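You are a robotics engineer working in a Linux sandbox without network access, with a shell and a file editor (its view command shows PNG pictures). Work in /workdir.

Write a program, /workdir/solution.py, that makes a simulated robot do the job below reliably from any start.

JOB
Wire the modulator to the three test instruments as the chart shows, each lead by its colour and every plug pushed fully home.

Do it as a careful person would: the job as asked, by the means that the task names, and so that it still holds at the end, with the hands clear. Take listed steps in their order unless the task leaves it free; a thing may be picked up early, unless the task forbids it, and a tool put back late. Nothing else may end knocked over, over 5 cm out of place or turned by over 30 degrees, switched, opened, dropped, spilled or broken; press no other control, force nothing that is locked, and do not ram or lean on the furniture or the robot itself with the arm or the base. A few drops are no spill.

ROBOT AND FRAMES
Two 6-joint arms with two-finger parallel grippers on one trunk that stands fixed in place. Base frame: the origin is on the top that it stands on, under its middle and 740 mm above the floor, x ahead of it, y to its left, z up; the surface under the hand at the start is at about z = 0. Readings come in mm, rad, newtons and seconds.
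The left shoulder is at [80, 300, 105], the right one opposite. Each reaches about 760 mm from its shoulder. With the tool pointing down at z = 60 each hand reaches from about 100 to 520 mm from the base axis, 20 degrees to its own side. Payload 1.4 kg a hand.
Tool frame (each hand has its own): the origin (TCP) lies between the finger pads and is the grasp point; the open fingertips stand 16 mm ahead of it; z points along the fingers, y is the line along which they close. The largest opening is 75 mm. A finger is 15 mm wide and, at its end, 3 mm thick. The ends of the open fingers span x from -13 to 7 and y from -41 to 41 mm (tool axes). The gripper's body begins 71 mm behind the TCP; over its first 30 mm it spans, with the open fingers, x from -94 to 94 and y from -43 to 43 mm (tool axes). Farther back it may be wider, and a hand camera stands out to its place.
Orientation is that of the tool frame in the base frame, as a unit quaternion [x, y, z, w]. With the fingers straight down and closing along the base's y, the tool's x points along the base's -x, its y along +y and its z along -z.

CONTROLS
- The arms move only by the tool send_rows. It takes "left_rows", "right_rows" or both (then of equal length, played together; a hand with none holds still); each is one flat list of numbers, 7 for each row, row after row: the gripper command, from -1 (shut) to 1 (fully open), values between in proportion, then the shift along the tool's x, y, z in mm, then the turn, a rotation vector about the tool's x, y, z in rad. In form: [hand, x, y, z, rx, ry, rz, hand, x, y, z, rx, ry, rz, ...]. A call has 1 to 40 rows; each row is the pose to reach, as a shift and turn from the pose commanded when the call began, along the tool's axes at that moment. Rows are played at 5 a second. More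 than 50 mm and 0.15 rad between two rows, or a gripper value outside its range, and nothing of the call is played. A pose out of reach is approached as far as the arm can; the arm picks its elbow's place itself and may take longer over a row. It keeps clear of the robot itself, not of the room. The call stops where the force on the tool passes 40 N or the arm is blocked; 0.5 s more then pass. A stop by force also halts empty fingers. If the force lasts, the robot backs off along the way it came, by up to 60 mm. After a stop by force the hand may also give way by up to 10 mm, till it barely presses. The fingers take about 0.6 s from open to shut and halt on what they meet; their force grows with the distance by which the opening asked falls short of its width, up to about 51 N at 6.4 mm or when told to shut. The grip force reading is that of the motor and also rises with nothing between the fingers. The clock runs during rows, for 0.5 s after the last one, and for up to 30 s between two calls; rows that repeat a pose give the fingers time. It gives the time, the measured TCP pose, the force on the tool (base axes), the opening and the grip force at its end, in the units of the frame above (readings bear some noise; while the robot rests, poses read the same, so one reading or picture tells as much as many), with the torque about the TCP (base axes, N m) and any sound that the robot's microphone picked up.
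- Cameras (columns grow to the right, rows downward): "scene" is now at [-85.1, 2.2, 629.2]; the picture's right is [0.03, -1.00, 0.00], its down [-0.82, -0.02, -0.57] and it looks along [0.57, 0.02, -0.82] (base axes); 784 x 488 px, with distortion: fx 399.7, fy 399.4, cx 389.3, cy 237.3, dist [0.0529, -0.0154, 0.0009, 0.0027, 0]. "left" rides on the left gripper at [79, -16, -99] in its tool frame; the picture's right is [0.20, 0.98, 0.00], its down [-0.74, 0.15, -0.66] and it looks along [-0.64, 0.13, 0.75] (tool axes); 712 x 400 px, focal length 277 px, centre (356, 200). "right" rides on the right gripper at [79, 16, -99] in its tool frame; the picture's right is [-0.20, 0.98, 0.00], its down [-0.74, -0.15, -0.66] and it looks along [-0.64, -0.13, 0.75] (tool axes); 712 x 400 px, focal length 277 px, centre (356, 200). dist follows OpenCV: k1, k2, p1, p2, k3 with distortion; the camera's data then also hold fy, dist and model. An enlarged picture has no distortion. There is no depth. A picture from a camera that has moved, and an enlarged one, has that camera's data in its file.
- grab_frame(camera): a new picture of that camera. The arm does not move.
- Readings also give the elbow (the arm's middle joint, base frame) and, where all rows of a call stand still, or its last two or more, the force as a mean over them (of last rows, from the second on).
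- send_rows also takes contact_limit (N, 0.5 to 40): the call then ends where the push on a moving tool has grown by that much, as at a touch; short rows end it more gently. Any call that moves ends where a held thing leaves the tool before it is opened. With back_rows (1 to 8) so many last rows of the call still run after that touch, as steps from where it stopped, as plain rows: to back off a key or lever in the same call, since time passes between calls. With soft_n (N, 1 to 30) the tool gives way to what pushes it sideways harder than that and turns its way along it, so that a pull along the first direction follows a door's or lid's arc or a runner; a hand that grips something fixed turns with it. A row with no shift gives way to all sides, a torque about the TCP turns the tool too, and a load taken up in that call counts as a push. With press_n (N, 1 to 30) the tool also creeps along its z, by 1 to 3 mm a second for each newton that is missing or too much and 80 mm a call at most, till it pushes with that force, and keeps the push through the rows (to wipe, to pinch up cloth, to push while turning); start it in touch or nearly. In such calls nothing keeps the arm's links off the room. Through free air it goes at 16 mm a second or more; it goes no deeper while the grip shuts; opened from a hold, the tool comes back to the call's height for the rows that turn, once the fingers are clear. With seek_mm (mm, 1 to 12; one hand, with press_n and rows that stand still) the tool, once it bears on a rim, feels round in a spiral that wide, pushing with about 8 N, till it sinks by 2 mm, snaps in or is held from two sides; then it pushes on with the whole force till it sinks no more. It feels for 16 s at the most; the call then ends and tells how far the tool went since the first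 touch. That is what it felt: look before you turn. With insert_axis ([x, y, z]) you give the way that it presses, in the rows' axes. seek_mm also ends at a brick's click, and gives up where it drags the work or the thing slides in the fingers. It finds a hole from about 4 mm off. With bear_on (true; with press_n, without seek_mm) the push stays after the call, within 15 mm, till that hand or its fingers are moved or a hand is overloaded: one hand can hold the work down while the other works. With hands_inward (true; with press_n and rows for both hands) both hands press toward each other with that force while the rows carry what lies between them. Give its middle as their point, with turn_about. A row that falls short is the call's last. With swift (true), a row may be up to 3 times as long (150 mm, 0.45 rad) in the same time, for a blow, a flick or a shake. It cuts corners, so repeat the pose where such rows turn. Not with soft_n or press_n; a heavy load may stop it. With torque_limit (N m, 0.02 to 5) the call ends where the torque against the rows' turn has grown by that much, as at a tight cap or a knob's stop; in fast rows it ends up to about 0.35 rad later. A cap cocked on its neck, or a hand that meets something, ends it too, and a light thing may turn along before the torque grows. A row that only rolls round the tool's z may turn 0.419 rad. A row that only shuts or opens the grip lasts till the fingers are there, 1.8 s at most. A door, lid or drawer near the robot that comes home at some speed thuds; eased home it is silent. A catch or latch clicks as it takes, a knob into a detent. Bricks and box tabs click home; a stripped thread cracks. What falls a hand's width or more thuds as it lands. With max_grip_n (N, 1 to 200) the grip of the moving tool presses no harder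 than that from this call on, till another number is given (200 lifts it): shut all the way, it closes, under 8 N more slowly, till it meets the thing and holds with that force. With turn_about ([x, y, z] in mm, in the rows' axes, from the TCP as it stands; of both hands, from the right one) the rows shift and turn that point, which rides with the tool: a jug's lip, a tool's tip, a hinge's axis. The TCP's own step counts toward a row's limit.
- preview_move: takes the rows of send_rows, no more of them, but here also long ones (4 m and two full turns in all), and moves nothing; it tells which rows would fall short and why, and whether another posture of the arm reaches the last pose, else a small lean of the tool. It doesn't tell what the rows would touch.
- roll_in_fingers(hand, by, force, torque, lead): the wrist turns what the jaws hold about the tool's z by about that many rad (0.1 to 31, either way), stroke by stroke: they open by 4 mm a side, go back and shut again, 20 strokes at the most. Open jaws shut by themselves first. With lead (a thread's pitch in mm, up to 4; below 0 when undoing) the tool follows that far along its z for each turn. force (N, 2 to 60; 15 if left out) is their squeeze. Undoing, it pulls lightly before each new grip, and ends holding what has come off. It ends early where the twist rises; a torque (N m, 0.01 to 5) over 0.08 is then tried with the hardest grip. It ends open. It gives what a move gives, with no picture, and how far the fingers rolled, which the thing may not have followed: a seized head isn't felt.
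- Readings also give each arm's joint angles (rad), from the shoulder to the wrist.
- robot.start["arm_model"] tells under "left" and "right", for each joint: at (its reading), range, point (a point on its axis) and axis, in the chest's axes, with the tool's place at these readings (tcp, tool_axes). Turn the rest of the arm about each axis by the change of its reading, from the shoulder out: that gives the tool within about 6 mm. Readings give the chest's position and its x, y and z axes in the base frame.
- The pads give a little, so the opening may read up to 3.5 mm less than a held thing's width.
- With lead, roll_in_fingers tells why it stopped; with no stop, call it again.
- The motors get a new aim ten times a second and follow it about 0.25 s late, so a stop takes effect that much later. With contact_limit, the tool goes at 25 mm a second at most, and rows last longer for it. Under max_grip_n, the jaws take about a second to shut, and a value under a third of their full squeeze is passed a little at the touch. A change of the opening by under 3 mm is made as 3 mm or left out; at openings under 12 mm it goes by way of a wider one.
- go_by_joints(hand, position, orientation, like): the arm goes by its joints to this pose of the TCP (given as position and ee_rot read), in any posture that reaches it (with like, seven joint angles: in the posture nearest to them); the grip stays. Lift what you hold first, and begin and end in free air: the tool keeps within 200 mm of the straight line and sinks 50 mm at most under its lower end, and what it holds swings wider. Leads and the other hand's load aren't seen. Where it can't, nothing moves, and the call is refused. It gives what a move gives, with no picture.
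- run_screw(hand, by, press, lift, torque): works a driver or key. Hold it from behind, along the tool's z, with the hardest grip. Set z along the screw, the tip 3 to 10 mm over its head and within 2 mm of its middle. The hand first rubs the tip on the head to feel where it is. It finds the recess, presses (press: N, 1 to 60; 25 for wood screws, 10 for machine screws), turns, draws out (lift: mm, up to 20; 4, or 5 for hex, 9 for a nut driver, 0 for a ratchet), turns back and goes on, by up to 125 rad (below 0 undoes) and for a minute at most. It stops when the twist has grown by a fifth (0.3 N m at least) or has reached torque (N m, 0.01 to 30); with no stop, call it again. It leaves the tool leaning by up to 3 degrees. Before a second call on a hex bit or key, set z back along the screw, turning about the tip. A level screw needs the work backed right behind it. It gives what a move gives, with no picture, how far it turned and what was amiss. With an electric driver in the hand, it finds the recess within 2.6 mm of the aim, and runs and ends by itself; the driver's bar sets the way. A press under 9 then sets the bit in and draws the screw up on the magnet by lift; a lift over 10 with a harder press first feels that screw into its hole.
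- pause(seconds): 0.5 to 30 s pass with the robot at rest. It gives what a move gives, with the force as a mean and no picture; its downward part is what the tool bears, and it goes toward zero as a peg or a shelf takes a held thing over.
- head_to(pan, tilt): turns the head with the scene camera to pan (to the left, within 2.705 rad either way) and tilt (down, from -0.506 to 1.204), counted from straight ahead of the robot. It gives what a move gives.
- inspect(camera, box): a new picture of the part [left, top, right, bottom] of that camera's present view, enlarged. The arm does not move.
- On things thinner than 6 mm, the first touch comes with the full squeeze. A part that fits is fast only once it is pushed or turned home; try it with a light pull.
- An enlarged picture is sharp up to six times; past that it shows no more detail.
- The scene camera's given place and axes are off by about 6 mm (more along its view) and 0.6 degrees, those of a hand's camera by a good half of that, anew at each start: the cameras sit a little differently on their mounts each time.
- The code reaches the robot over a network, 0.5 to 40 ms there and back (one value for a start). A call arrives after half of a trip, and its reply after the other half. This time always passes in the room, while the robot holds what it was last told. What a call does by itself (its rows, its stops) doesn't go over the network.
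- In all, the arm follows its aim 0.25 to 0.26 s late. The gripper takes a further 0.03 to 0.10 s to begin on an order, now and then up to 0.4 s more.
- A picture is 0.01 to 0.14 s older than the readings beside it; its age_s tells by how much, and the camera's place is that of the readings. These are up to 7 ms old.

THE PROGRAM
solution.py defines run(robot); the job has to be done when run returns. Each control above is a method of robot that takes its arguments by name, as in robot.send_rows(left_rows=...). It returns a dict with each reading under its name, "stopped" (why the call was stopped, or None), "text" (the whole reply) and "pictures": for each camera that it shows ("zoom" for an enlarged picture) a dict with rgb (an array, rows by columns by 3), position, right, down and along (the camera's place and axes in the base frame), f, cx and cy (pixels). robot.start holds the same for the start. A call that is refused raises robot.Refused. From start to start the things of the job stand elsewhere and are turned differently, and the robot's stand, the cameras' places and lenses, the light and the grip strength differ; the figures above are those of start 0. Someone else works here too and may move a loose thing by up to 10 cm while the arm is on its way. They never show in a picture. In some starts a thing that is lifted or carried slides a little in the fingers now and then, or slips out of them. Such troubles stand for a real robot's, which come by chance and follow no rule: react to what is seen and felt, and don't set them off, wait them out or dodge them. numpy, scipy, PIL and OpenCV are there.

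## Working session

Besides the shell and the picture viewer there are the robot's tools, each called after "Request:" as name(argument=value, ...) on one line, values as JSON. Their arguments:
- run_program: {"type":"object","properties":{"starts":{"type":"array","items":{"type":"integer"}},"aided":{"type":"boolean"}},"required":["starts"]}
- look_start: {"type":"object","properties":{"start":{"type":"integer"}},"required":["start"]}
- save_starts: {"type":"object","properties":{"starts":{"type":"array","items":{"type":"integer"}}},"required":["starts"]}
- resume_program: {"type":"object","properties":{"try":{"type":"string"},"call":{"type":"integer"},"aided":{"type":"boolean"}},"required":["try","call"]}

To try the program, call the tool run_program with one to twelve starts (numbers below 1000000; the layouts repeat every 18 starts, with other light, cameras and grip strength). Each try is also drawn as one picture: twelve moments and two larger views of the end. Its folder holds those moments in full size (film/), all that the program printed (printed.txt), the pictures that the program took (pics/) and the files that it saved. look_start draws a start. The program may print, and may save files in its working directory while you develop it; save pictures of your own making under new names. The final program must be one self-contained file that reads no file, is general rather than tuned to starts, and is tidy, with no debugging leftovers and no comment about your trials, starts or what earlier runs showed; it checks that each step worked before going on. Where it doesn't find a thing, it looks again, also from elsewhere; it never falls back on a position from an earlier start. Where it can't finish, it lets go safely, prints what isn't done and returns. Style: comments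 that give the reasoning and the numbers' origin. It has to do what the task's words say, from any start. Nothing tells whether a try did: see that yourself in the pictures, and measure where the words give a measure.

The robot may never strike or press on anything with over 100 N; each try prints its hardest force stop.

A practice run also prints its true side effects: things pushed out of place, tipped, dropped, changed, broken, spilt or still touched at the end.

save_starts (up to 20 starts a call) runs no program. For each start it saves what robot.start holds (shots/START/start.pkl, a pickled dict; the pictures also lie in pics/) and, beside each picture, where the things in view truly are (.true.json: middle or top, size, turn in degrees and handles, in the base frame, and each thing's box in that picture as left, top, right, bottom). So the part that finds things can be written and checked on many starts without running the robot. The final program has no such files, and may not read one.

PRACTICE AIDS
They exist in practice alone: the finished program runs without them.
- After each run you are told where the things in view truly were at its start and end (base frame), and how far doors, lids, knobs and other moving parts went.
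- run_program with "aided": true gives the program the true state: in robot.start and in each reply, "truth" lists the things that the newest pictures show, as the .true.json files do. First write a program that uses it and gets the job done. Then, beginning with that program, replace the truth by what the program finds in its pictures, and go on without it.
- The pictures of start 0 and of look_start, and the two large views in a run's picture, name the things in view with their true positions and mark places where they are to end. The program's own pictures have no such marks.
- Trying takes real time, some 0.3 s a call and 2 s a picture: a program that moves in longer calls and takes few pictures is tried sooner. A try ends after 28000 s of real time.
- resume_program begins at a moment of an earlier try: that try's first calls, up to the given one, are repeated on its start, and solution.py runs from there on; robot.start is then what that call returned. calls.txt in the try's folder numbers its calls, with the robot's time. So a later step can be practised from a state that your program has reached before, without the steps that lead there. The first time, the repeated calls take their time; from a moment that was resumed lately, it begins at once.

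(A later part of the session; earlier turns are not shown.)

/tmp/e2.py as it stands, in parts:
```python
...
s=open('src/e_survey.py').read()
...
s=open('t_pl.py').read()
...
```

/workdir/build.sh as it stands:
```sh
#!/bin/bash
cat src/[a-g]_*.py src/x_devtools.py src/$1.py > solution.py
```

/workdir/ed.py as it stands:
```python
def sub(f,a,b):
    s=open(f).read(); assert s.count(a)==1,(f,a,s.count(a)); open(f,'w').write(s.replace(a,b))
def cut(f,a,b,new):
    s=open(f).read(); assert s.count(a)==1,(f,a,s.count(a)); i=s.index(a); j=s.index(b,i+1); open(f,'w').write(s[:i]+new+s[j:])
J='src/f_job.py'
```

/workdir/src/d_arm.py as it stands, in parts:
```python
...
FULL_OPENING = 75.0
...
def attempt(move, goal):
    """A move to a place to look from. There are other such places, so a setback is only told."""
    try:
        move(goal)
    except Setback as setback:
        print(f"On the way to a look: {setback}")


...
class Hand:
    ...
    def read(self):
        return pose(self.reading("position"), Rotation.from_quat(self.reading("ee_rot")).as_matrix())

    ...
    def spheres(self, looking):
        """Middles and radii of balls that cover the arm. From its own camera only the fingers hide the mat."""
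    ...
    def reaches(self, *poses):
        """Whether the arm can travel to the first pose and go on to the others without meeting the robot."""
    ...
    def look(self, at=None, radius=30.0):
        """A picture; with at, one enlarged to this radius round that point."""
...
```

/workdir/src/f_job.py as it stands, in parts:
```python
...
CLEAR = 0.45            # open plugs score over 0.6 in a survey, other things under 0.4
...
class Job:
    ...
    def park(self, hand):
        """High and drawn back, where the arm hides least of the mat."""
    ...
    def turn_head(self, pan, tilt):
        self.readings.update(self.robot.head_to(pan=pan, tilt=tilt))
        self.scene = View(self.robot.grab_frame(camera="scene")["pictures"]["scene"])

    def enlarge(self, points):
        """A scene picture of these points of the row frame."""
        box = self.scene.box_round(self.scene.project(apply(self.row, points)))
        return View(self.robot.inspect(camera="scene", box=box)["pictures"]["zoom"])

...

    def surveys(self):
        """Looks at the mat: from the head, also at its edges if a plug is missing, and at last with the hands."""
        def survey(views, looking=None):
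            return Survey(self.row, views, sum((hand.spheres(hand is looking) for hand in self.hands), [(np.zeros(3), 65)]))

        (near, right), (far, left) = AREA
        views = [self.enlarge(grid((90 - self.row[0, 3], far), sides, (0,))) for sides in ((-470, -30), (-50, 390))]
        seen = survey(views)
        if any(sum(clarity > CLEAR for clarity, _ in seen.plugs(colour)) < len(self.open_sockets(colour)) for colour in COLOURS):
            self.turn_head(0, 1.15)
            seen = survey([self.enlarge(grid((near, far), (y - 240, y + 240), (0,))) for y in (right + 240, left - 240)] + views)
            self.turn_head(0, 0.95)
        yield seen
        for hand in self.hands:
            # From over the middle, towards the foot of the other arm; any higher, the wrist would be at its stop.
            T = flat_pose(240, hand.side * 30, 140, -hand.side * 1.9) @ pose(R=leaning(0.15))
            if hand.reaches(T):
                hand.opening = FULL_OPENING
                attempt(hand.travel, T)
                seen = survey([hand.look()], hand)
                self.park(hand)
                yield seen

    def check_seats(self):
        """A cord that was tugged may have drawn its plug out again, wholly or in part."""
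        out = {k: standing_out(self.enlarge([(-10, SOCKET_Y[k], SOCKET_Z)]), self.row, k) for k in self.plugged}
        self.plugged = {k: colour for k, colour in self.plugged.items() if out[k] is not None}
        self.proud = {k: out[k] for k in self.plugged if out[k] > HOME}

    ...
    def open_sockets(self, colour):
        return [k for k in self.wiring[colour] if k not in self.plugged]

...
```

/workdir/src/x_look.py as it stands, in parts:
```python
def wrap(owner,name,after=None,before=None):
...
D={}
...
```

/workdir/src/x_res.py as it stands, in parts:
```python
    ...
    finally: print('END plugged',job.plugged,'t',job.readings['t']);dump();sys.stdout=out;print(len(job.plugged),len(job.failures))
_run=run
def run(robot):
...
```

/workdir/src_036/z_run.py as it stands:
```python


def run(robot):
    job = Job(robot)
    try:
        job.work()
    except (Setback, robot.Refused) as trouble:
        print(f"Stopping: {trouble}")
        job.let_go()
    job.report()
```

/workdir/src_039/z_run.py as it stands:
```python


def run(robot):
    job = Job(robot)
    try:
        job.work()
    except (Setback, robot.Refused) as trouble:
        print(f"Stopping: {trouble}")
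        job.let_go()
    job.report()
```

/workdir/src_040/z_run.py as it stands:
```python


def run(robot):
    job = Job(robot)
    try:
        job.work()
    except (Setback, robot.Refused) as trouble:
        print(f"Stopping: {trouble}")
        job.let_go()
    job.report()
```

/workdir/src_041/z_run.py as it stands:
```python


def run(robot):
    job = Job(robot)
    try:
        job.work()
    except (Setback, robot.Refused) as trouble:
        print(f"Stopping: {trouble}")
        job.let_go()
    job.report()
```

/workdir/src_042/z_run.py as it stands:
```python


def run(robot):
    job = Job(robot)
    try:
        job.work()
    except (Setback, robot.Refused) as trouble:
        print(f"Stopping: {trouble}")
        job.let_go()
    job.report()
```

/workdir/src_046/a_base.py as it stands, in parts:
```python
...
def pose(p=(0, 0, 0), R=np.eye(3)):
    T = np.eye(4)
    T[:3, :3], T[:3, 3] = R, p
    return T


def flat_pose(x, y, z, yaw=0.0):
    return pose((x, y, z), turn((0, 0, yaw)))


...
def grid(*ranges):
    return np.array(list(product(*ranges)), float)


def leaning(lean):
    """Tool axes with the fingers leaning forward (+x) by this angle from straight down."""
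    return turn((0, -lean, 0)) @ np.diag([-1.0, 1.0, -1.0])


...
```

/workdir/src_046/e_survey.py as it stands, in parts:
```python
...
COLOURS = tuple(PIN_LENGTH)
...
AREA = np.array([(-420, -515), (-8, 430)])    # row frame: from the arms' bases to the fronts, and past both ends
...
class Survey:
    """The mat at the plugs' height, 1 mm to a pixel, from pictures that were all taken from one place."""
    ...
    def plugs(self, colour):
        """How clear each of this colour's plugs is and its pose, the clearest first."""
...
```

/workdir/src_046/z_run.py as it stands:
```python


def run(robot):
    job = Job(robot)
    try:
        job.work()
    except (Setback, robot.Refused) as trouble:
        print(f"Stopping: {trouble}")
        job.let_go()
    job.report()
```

View /workdir/pics/m.png

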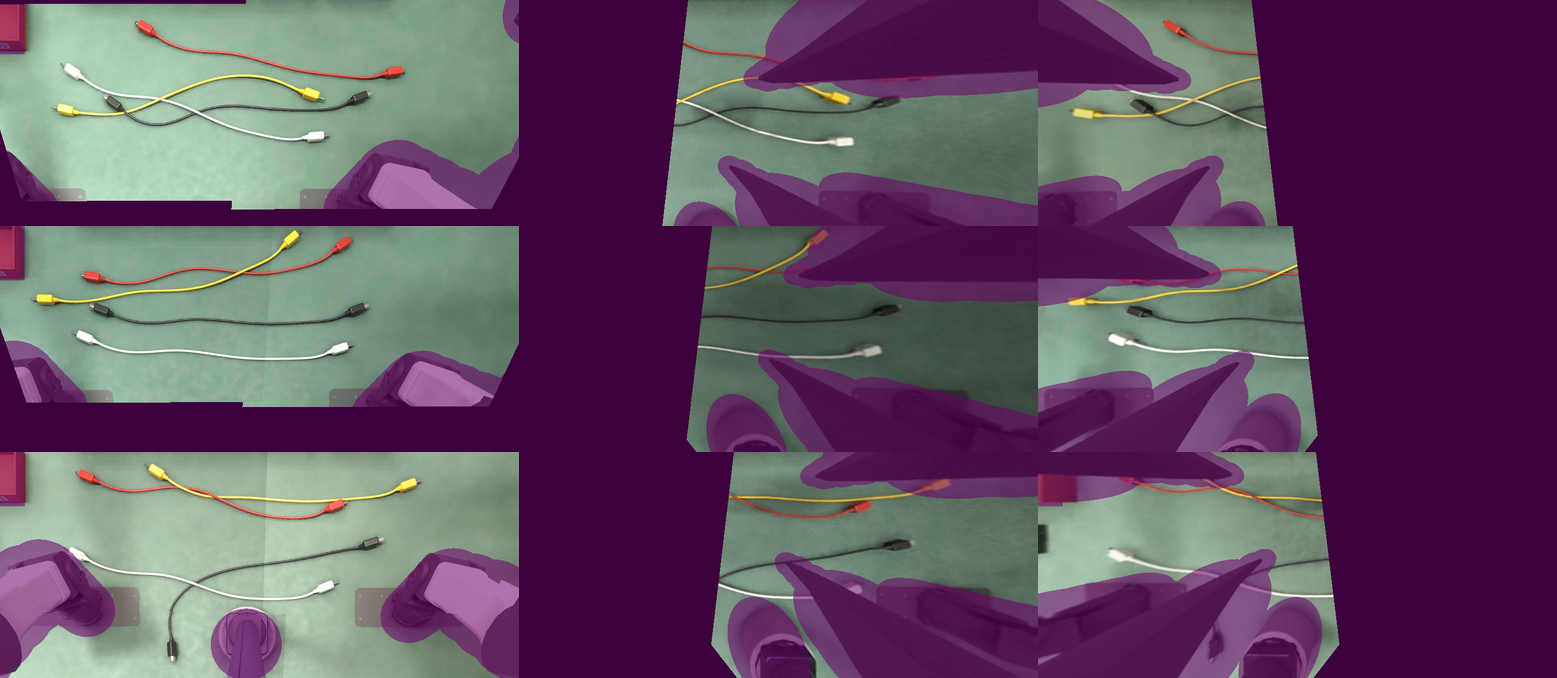

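```bash
cd /workdir && python3 - <<'E'
from ed import *
cut(J,'    def surveys(self):','    def check_seats','''    def surveys(self):
        """Looks at the mat from the head; if a plug is missing, also at its edges, and at last with the hands."""
        def survey(views, looking=None):
            return Survey(self.row, views, sum((hand.spheres(hand is looking) for hand in self.hands), [(np.zeros(3), 65)]))

        def lacks(seen):
            return any(sum(clarity > CLEAR for clarity, _ in seen.plugs(colour)) < len(self.open_sockets(colour)) for colour in COLOURS)

        (near, right), (far, left) = AREA
        views = [self.enlarge(grid((90 - self.row[0, 3], far), sides, (0,))) for sides in ((-470, -30), (-50, 390))]
        seen = survey(views)
        if lacks(seen):
            self.turn_head(0, 1.15)
            seen = survey([self.enlarge(grid((near, far), (y - 240, y + 240), (0,))) for y in (right + 240, left - 240)] + views)
            self.turn_head(0, 0.95)
        yield seen
        for hand in self.hands if lacks(seen) else ():
            # From over the middle, towards the foot of the other arm; much higher, the wrist would be at its stop.
            T = flat_pose(240, hand.side * 30, 140, -hand.side * 2.0) @ pose(R=leaning(0.15))
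            if hand.reaches(T):
                hand.opening = FULL_OPENING
                attempt(hand.travel, T)
                seen = survey([hand.look()], hand)
                self.park(hand)
                yield seen

''')
r=open('src/x_res.py').read()
r=r[:r.index('_run=run')]
r+='''
def blind(r,s,row,views,spheres):
    if len(views)>1 and len(D['job'].plugged)>=4 and D.setdefault('b',len(D['job'].made))+2>len(D['job'].made):
        for c in s.shares: s.shares[c]=s.shares[c]*0
        print('BLIND')
wrap(Survey,'__init__',blind)
'''
open('src/x_look.py','w').write(r)
E
./build.sh x_look
```

```text
(no output)
```

Request:
run_program(starts=[16,5,9,2])

```text
start 16: the program ran to its end; ended at 606 s after 593 calls; force stops 0; side effects: none; picture: runs/050_start16/film.png
truly, at the start (base frame, mm): yellow lead middle [271.0, 6.0, 4.0]; yellow plug middle [238.0, 236.0, 8.0], turned -100.0 degrees; yellow plug middle [265.0, -220.0, 8.0], turned -111.0 degrees; white lead middle [235.0, 1.0, 4.0]; white plug middle [310.0, 223.0, 7.0], turned -32.0 degrees; white plug middle [189.0, -229.0, 7.0], turned -176.0 degrees; red lead middle [330.0, -138.0, 3.0]; red plug middle [388.0, 87.0, 7.0], turned -30.0 degrees; red plug middle [308.0, -370.0, 7.0], turned -171.0 degrees; black lead middle [236.0, -77.0, 3.0]; black plug middle [249.0, 145.0, 7.0], turned -35.0 degrees; black plug middle [261.0, -306.0, 7.0], turned -159.0 degrees; reject tray middle [395.0, 365.0, 14.0], turned -90.0 degrees; new capacitor middle [280.0, 400.0, 29.0], turned -90.0 degrees; capacitor holder middle [280.0, 400.0, 6.0], turned -90.0 degrees; slotted guard middle [328.0, 550.0, 95.0], turned -90.0 degrees
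truly, at the end (base frame, mm): yellow lead middle [327.0, 73.0, 22.0]; yellow plug middle [438.0, 182.0, 40.0], turned -98.0 degrees; yellow plug middle [438.0, 3.0, 40.0], turned -92.0 degrees; white lead middle [344.0, 54.0, 15.0]; white plug middle [438.0, 126.0, 40.0], turned -90.0 degrees; white plug middle [438.0, 45.0, 40.0], turned -90.0 degrees; red lead middle [318.0, -133.0, 18.0]; red plug middle [436.0, -39.0, 40.0], turned -90.0 degrees; red plug middle [436.0, -203.0, 40.0], turned -90.0 degrees; black lead middle [320.0, -183.0, 20.0]; black plug middle [436.0, -81.0, 40.0], turned -90.0 degrees; black plug middle [436.0, -284.0, 40.0], turned -90.0 degrees; red thumb nut middle [328.0, 492.0, 110.0], turned -90.0 degrees; spacer sleeve middle [328.0, 492.0, 85.0], turned -90.0 degrees; slotted guard middle [328.0, 550.0, 95.0], turned -90.0 degrees; new capacitor middle [280.0, 400.0, 29.0], turned -90.0 degrees
8 0

start 5: the program ran to its end; ended at 580 s after 520 calls; force stops 0; side effects: none; picture: runs/050_start5/film.png
truly, at the start (base frame, mm): yellow lead middle [286.0, 85.0, 4.0]; yellow plug middle [258.0, 319.0, 7.0], turned -2.0 degrees; yellow plug middle [368.0, -131.0, 7.0], turned -139.0 degrees; white lead middle [159.0, 15.0, 3.0]; white plug middle [190.0, 248.0, 7.0], turned -23.0 degrees; white plug middle [167.0, -220.0, 7.0], turned -163.0 degrees; red lead middle [310.0, 0.0, 3.0]; red plug middle [298.0, 232.0, 7.0], turned -10.0 degrees; red plug middle [357.0, -224.0, 7.0], turned -147.0 degrees; black lead middle [220.0, -17.0, 3.0]; black plug middle [238.0, 215.0, 7.0], turned -20.0 degrees; black plug middle [238.0, -248.0, 7.0], turned -160.0 degrees; reject tray middle [345.0, 415.0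, 14.0], turned -90.0 degrees; red thumb nut middle [278.0, 542.0, 110.0], turned -90.0 degrees; spacer sleeve middle [278.0, 542.0, 85.0], turned -90.0 degrees; charger middle [310.0, 600.0, 56.0], turned -90.0 degrees
truly, at the end (base frame, mm): yellow lead middle [268.0, 138.0, 18.0]; yellow plug middle [388.0, 232.0, 40.0], turned -90.0 degrees; yellow plug middle [388.0, 53.0, 40.0], turned -90.0 degrees; white lead middle [263.0, 140.0, 20.0]; white plug middle [388.0, 176.0, 40.0], turned -90.0 degrees; white plug middle [388.0, 95.0, 40.0], turned -90.0 degrees; red lead middle [267.0, -72.0, 19.0]; red plug middle [386.0, 11.0, 40.0], turned -90.0 degrees; red plug middle [386.0, -153.0, 40.0], turned -90.0 degrees; black lead middle [271.0, -136.0, 18.0]; black plug middle [386.0, -31.0, 40.0], turned -90.0 degrees; black plug middle [386.0, -234.0, 40.0], turned -89.0 degrees; red thumb nut middle [278.0, 542.0, 110.0], turned -90.0 degrees; spacer sleeve middle [278.0, 542.0, 85.0], turned -90.0 degrees; new capacitor middle [230.0, 450.0, 29.0], turned -90.0 degrees; slotted guard middle [278.0, 600.0, 95.0], turned -90.0 degrees
8 0

start 9: the program ran to its end; ended at 771 s after 786 calls; force stops 0; side effects: none; picture: runs/050_start9/film.png
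truly, at the start (base frame, mm): yellow lead middle [261.0, -61.0, 3.0]; yellow plug middle [304.0, 167.0, 7.0], turned -32.0 degrees; yellow plug middle [281.0, -295.0, 7.0], turned -160.0 degrees; white lead middle [99.0, 85.0, 4.0]; white plug middle [154.0, 313.0, 7.0], turned -26.0 degrees; white plug middle [95.0, -146.0, 7.0], turned -158.0 degrees; red lead middle [254.0, 65.0, 4.0]; red plug middle [294.0, 293.0, 7.0], turned -22.0 degrees; red plug middle [242.0, -162.0, 7.0], turned -159.0 degrees; black lead middle [117.0, -3.0, 3.0]; black plug middle [-19.0, 138.0, 10.0], turned -77.0 degrees; black plug middle [174.0, -225.0, 8.0], turned -72.0 degrees; reject tray middle [295.0, 465.0, 14.0], turned -90.0 degrees; wiring chart middle [550.0, -52.0, 133.0], turned -89.0 degrees; new capacitor middle [180.0, 500.0, 29.0], turned -90.0 degrees; capacitor holder middle [180.0, 500.0, 6.0], turned -90.0 degrees
truly, at the end (base frame, mm): yellow lead middle [269.0, 138.0, 27.0]; yellow plug middle [338.0, 103.0, 40.0], turned -90.0 degrees; yellow plug middle [338.0, 282.0, 40.0], turned -90.0 degrees; white lead middle [216.0, 174.0, 18.0]; white plug middle [338.0, 226.0, 40.0], turned 90.0 degrees; white plug middle [338.0, 145.0, 40.0], turned -106.0 degrees; red lead middle [218.0, -26.0, 17.0]; red plug middle [336.0, 61.0, 40.0], turned -90.0 degrees; red plug middle [336.0, -103.0, 40.0], turned -90.0 degrees; black lead middle [274.0, -39.0, 28.0]; black plug middle [336.0, 19.0, 40.0], turned -37.0 degrees; black plug middle [336.0, -184.0, 40.0], turned 130.0 degrees; red thumb nut middle [228.0, 592.0, 110.0], turned -90.0 degrees; spacer sleeve middle [228.0, 592.0, 85.0], turned -90.0 degrees; reject tray middle [295.0, 465.0, 14.0],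 turned -90.0 degrees; new capacitor middle [180.0, 500.0, 29.0], turned -90.0 degrees
8 0

start 2: the program ran to its end; ended at 646 s after 557 calls; force stops 0; side effects: none; picture: runs/050_start2/film.png
truly, at the start (base frame, mm): yellow lead middle [255.0, -18.0, 4.0]; yellow plug middle [275.0, 216.0, 7.0], turned -17.0 degrees; yellow plug middle [276.0, -251.0, 7.0], turned -160.0 degrees; white lead middle [141.0, -33.0, 3.0]; white plug middle [173.0, 200.0, 7.0], turned -23.0 degrees; white plug middle [148.0, -268.0, 7.0], turned -163.0 degrees; red lead middle [309.0, -96.0, 3.0]; red plug middle [305.0, 137.0, 7.0], turned -14.0 degrees; red plug middle [350.0, -325.0, 7.0], turned -155.0 degrees; black lead middle [253.0, 13.0, 3.0]; black plug middle [220.0, 239.0, 7.0], turned -15.0 degrees; black plug middle [334.0, -206.0, 7.0], turned -148.0 degrees; reject tray middle [345.0, 415.0, 14.0], turned -90.0 degrees; red thumb nut middle [278.0, 542.0, 110.0], turned -90.0 degrees; spacer sleeve middle [278.0, 542.0, 85.0], turned -90.0 degrees; slotted guard middle [278.0, 600.0, 95.0], turned -90.0 degrees
truly, at the end (base frame, mm): yellow lead middle [268.0, 136.0, 23.0]; yellow plug middle [388.0, 53.0, 40.0], turned -90.0 degrees; yellow plug middle [388.0, 232.0, 40.0], turned -90.0 degrees; white lead middle [264.0, 141.0, 19.0]; white plug middle [388.0, 176.0, 40.0], turned -90.0 degrees; white plug middle [388.0, 95.0, 40.0], turned -90.0 degrees; red lead middle [267.0, -72.0, 19.0]; red plug middle [386.0, 11.0, 40.0], turned -90.0 degrees; red plug middle [386.0, -153.0, 40.0], turned -90.0 degrees; black lead middle [270.0, -136.0, 19.0]; black plug middle [386.0, -31.0, 40.0], turned -90.0 degrees; black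 plug middle [386.0, -234.0, 40.0], turned -90.0 degrees; red thumb nut middle [278.0, 542.0, 110.0], turned -90.0 degrees; spacer sleeve middle [278.0, 542.0, 85.0], turned -90.0 degrees; new capacitor middle [230.0, 450.0, 29.0], turned -90.0 degrees; slotted guard middle [278.0, 600.0, 95.0], turned -90.0 degrees
8 0
```

```bash
cd /workdir && for s in 16 5 9 2; do echo == $s; grep -E "^(== move|BLIND|On the|Parking|CRASH|Stop|The |Not|In d|END)" runs/050_start$s/out.txt | cut -c1-110 | uniq; done
```

```text
== 16
== moveTOW red 0.92 right [ 321.9 -369.8    7. ] [  0.    0.  -78.8] -> [ 352.3 -522.     7. ] [  0.    0.  -6
== moveTOW black 0.97 right [ 274.5 -306.2    7. ] [  0.    0.  -65.2] -> [ 272.3 -541.9    7. ] [  0.    0.  
== move white 0.88 left [324.8 212.3   7. ] [ 0.   0.  65.9] -> 1 # 113 t 118.7
== move yellow 1.0 left [ 285.5 -241.5    7. ] [  0.   0. -90.] -> 3 # 162 t 165.5
== move white 0.86 left [ 215.5 -227.7    7. ] [   0.     0.  -111.8] -> 2 # 205 t 216.6
== move yellow 0.99 left [247.3 274.5   7. ] [ 0.   0.  80.9] -> [292.8 193.1   7. ] [ 0.  0. 36.] grasp [-18.
== move yellow 1.0 left [300.7 198.9   7. ] [ 0.   0.  20.7] -> 0 # 301 t 303.1
BLIND
== move red 0.98 right [372.4 -66.1   7. ] [ 0.   0.  70.5] -> 4 # 355 t 367.7
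BLIND
== moveTOW black 0.87 right [264.7 -60.2   7. ] [ 0.   0.  78.3] -> [232.6 -21.9   7. ] [ 0.   0.  88.7] grasp
== move black 0.96 right [237.5 -28.3   7. ] [ 0.   0.  86.1] -> 5 # 458 t 457.1
== move red 0.87 right [ 348.4 -438.5    7. ] [  0.    0.  -69.8] -> 7 # 505 t 506.6
== move black 0.98 right [ 275.  -435.2    7. ] [  0.    0.  -67.8] -> 8 # 550 t 552.5
The yellow lead is in.
The white lead is in.
The red lead is in.
The black lead is in.
END plugged {1: 'white', 3: 'yellow', 2: 'white', 0: 'yellow', 4: 'red', 5: 'black', 7: 'red', 8: 'black'} t 6
== 5
== moveTOW black 0.98 right [ 239.8 -238.6    7. ] [  0.    0.  -66.5] -> [ 211.7 -479.     7. ] [  0.    0.  
== moveTOW red 0.96 right [ 359.7 -214.4    7. ] [  0.    0.  -54.2] -> [ 331.7 -479.     7. ] [  0.    0.  -7
== move yellow 0.98 right [ 371.5 -123.1    7. ] [  0.    0.  -48.6] -> 3 # 108 t 125.4
== move white 0.91 left [191.  255.7   7. ] [ 0.   0.  67.5] -> [311.9 256.    7. ] [ 0.  0. 54.] grasp [-14. 
== move white 0.97 left [320.5 253.2   7. ] [ 0.  0. 53.] -> 1 # 195 t 205.2
== move yellow 1.0 left [270.  366.7   7. ] [ 0.   0.  48.4] -> 0 # 236 t 252.8
== move white 0.86 left [ 173.8 -188.     7. ] [  0.    0.  -91.2] -> 2 # 281 t 302.9
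BLIND
== move red 0.99 right [316.2 -14.3   7. ] [ 0.   0.  81.3] -> 4 # 335 t 371.5
BLIND
== move black 0.9 right [235.1 -13.5   7. ] [ 0.   0.  73.5] -> 5 # 387 t 434.0
== move black 0.95 right [ 216.6 -408.4    7. ] [  0.    0.  -79.5] -> 8 # 429 t 476.6
== move red 0.91 right [ 318.6 -378.     7. ] [  0.    0.  -65.2] -> 7 # 479 t 529.5
The yellow lead is in.
The white lead is in.
The red lead is in.
The black lead is in.
END plugged {3: 'yellow', 1: 'white', 0: 'yellow', 2: 'white', 4: 'red', 5: 'black', 8: 'black', 7: 'red'} t 5
== 9
== moveTOW red 0.98 right [ 251.8 -163.5    7. ] [  0.    0.  -67.7] -> [ 208.4 -441.6    7. ] [  0.    0.  -8
== moveTOW black 0.95 right [ 183.6 -227.7    7. ] [  0.    0.  -70.6] -> [ 248.5 -421.8    7. ] [  0.    0.  
== move yellow 0.94 right [315.9 161.6   7. ] [ 0.   0.  61.7] -> 3 # 123 t 126.1
== moveCORD white 1.0 right [ 90.4 -97.8   7. ] [ 0.   0.  95.8] -> [ 208.9 -281.6    7. ] [  0.    0.  122.6]
== move white 0.96 left [169.6 131.3   7. ] [  0.    0.  104.8] -> [290.5 268.1   7. ] [ 0.   0.  53.8] grasp 
== move white 0.96 left [297.9 269.6   7. ] [ 0.   0.  67.3] -> 1 # 286 t 262.4
== move yellow 0.94 left [ 290.  -301.8    7. ] [  0.    0.  -62.1] -> 0 # 360 t 329.6
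== move white 0.83 left [ 217.2 -164.3    7. ] [  0.    0.  -90.2] -> 2 # 407 t 385.4
BLIND
== move red 0.8 right [265.9  50.    7. ] [ 0.   0.  70.9] -> 4 # 463 t 454.1
BLIND
== move red 0.89 right [ 202.8 -362.     7. ] [  0.    0.  -83.8] -> 7 # 517 t 517.4
== move black 0.99 right [ 243.3 -409.5    7. ] [  0.    0.  -77.9] -> 8 # 576 t 562.8
== move black 0.71 right [77.2 22.8  7. ] [ 0.   0.  -0.2] -> [170.   93.5   7. ] [  0.    0.  -18.2] grasp [-
== move black 0.96 right [169.7  95.5   7. ] [   0.     0.  -172.7] -> [229.7  -6.7   7. ] [  0.    0.  -72.2]
== move black 0.95 left [221.7 -14.1   7. ] [  0.    0.  -84.9] -> 5 # 716 t 685.2
== move black 1.0 left [344.7  16.   40. ] [ 0.   0.  -0.2] -> 5 # 759 t 737.0
The yellow lead is in.
The white lead is in.
The red lead is in.
The black lead is in.
In doubt: the plug in socket 6 seems to stand out by 1.2 mm.
END plugged {3: 'yellow', 1: 'white', 0: 'yellow', 2: 'white', 4: 'red', 7: 'red', 8: 'black', 5: 'black'} t 7
== 2
== moveTOW red 0.89 right [ 360.8 -318.6    7. ] [  0.    0.  -63.4] -> [ 361.6 -485.2    7. ] [  0.    0.  -6
== moveTOW black 0.96 right [ 344.9 -201.     7. ] [  0.    0.  -56.2] -> [ 341.6 -485.4    7. ] [  0.    0.  
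== move yellow 0.99 right [279.8 214.    7. ] [ 0.   0.  75.7] -> 3 # 88 t 120.0
== move white 0.9 left [179.7 197.8   7. ] [ 0.   0.  68.2] -> [252.3 223.5   7. ] [ 0.   0.  36.7] grasp [-14
== move white 1.0 left [254.5 219.6   7. ] [ 0.   0.  38.2] -> 1 # 177 t 210.4
== move white 0.94 left [ 167.7 -189.5    7. ] [  0.    0.  -96.8] -> 2 # 235 t 265.0
== move yellow 1.0 right [ 293.2 -293.7    7. ] [  0.    0.  -48.6] -> [ 198.5 -252.3    7. ] [  0.    0.  -71
== move yellow 1.0 left [ 202.  -247.7    7. ] [  0.    0.  -66.8] -> 0 # 307 t 339.7
BLIND
== move red 0.99 right [298.4 -16.    7. ] [ 0.   0.  83.2] -> 4 # 366 t 415.6
BLIND
== move black 0.97 right [265.4 -15.9   7. ] [ 0.   0.  90.7] -> 5 # 422 t 486.2
== move black 0.96 right [ 331.2 -422.2    7. ] [  0.    0.  -63.3] -> 8 # 467 t 537.4
== move red 0.91 right [ 347.6 -380.7    7. ] [  0.    0.  -63.2] -> 7 # 509 t 586.0
The yellow lead is in.
The white lead is in.
The red lead is in.
The black lead is in.
END plugged {3: 'yellow', 1: 'white', 2: 'white', 0: 'yellow', 4: 'red', 5: 'black', 8: 'black', 7: 'red'} t 6
```

```bash
cd /workdir && cat src/[a-g]_*.py src/z_run.py > solution.py && awk 'length>140' solution.py | wc -l && python3 -m pyflakes solution.py 2>&1 | head; python3 -c "import solution" && wc -l solution.py && cp solution.py solution_051.py && rm -rf src_051 && cp -r src src_051
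```

```text
0
python3.13: No module named pyflakes
1794 solution.py
```

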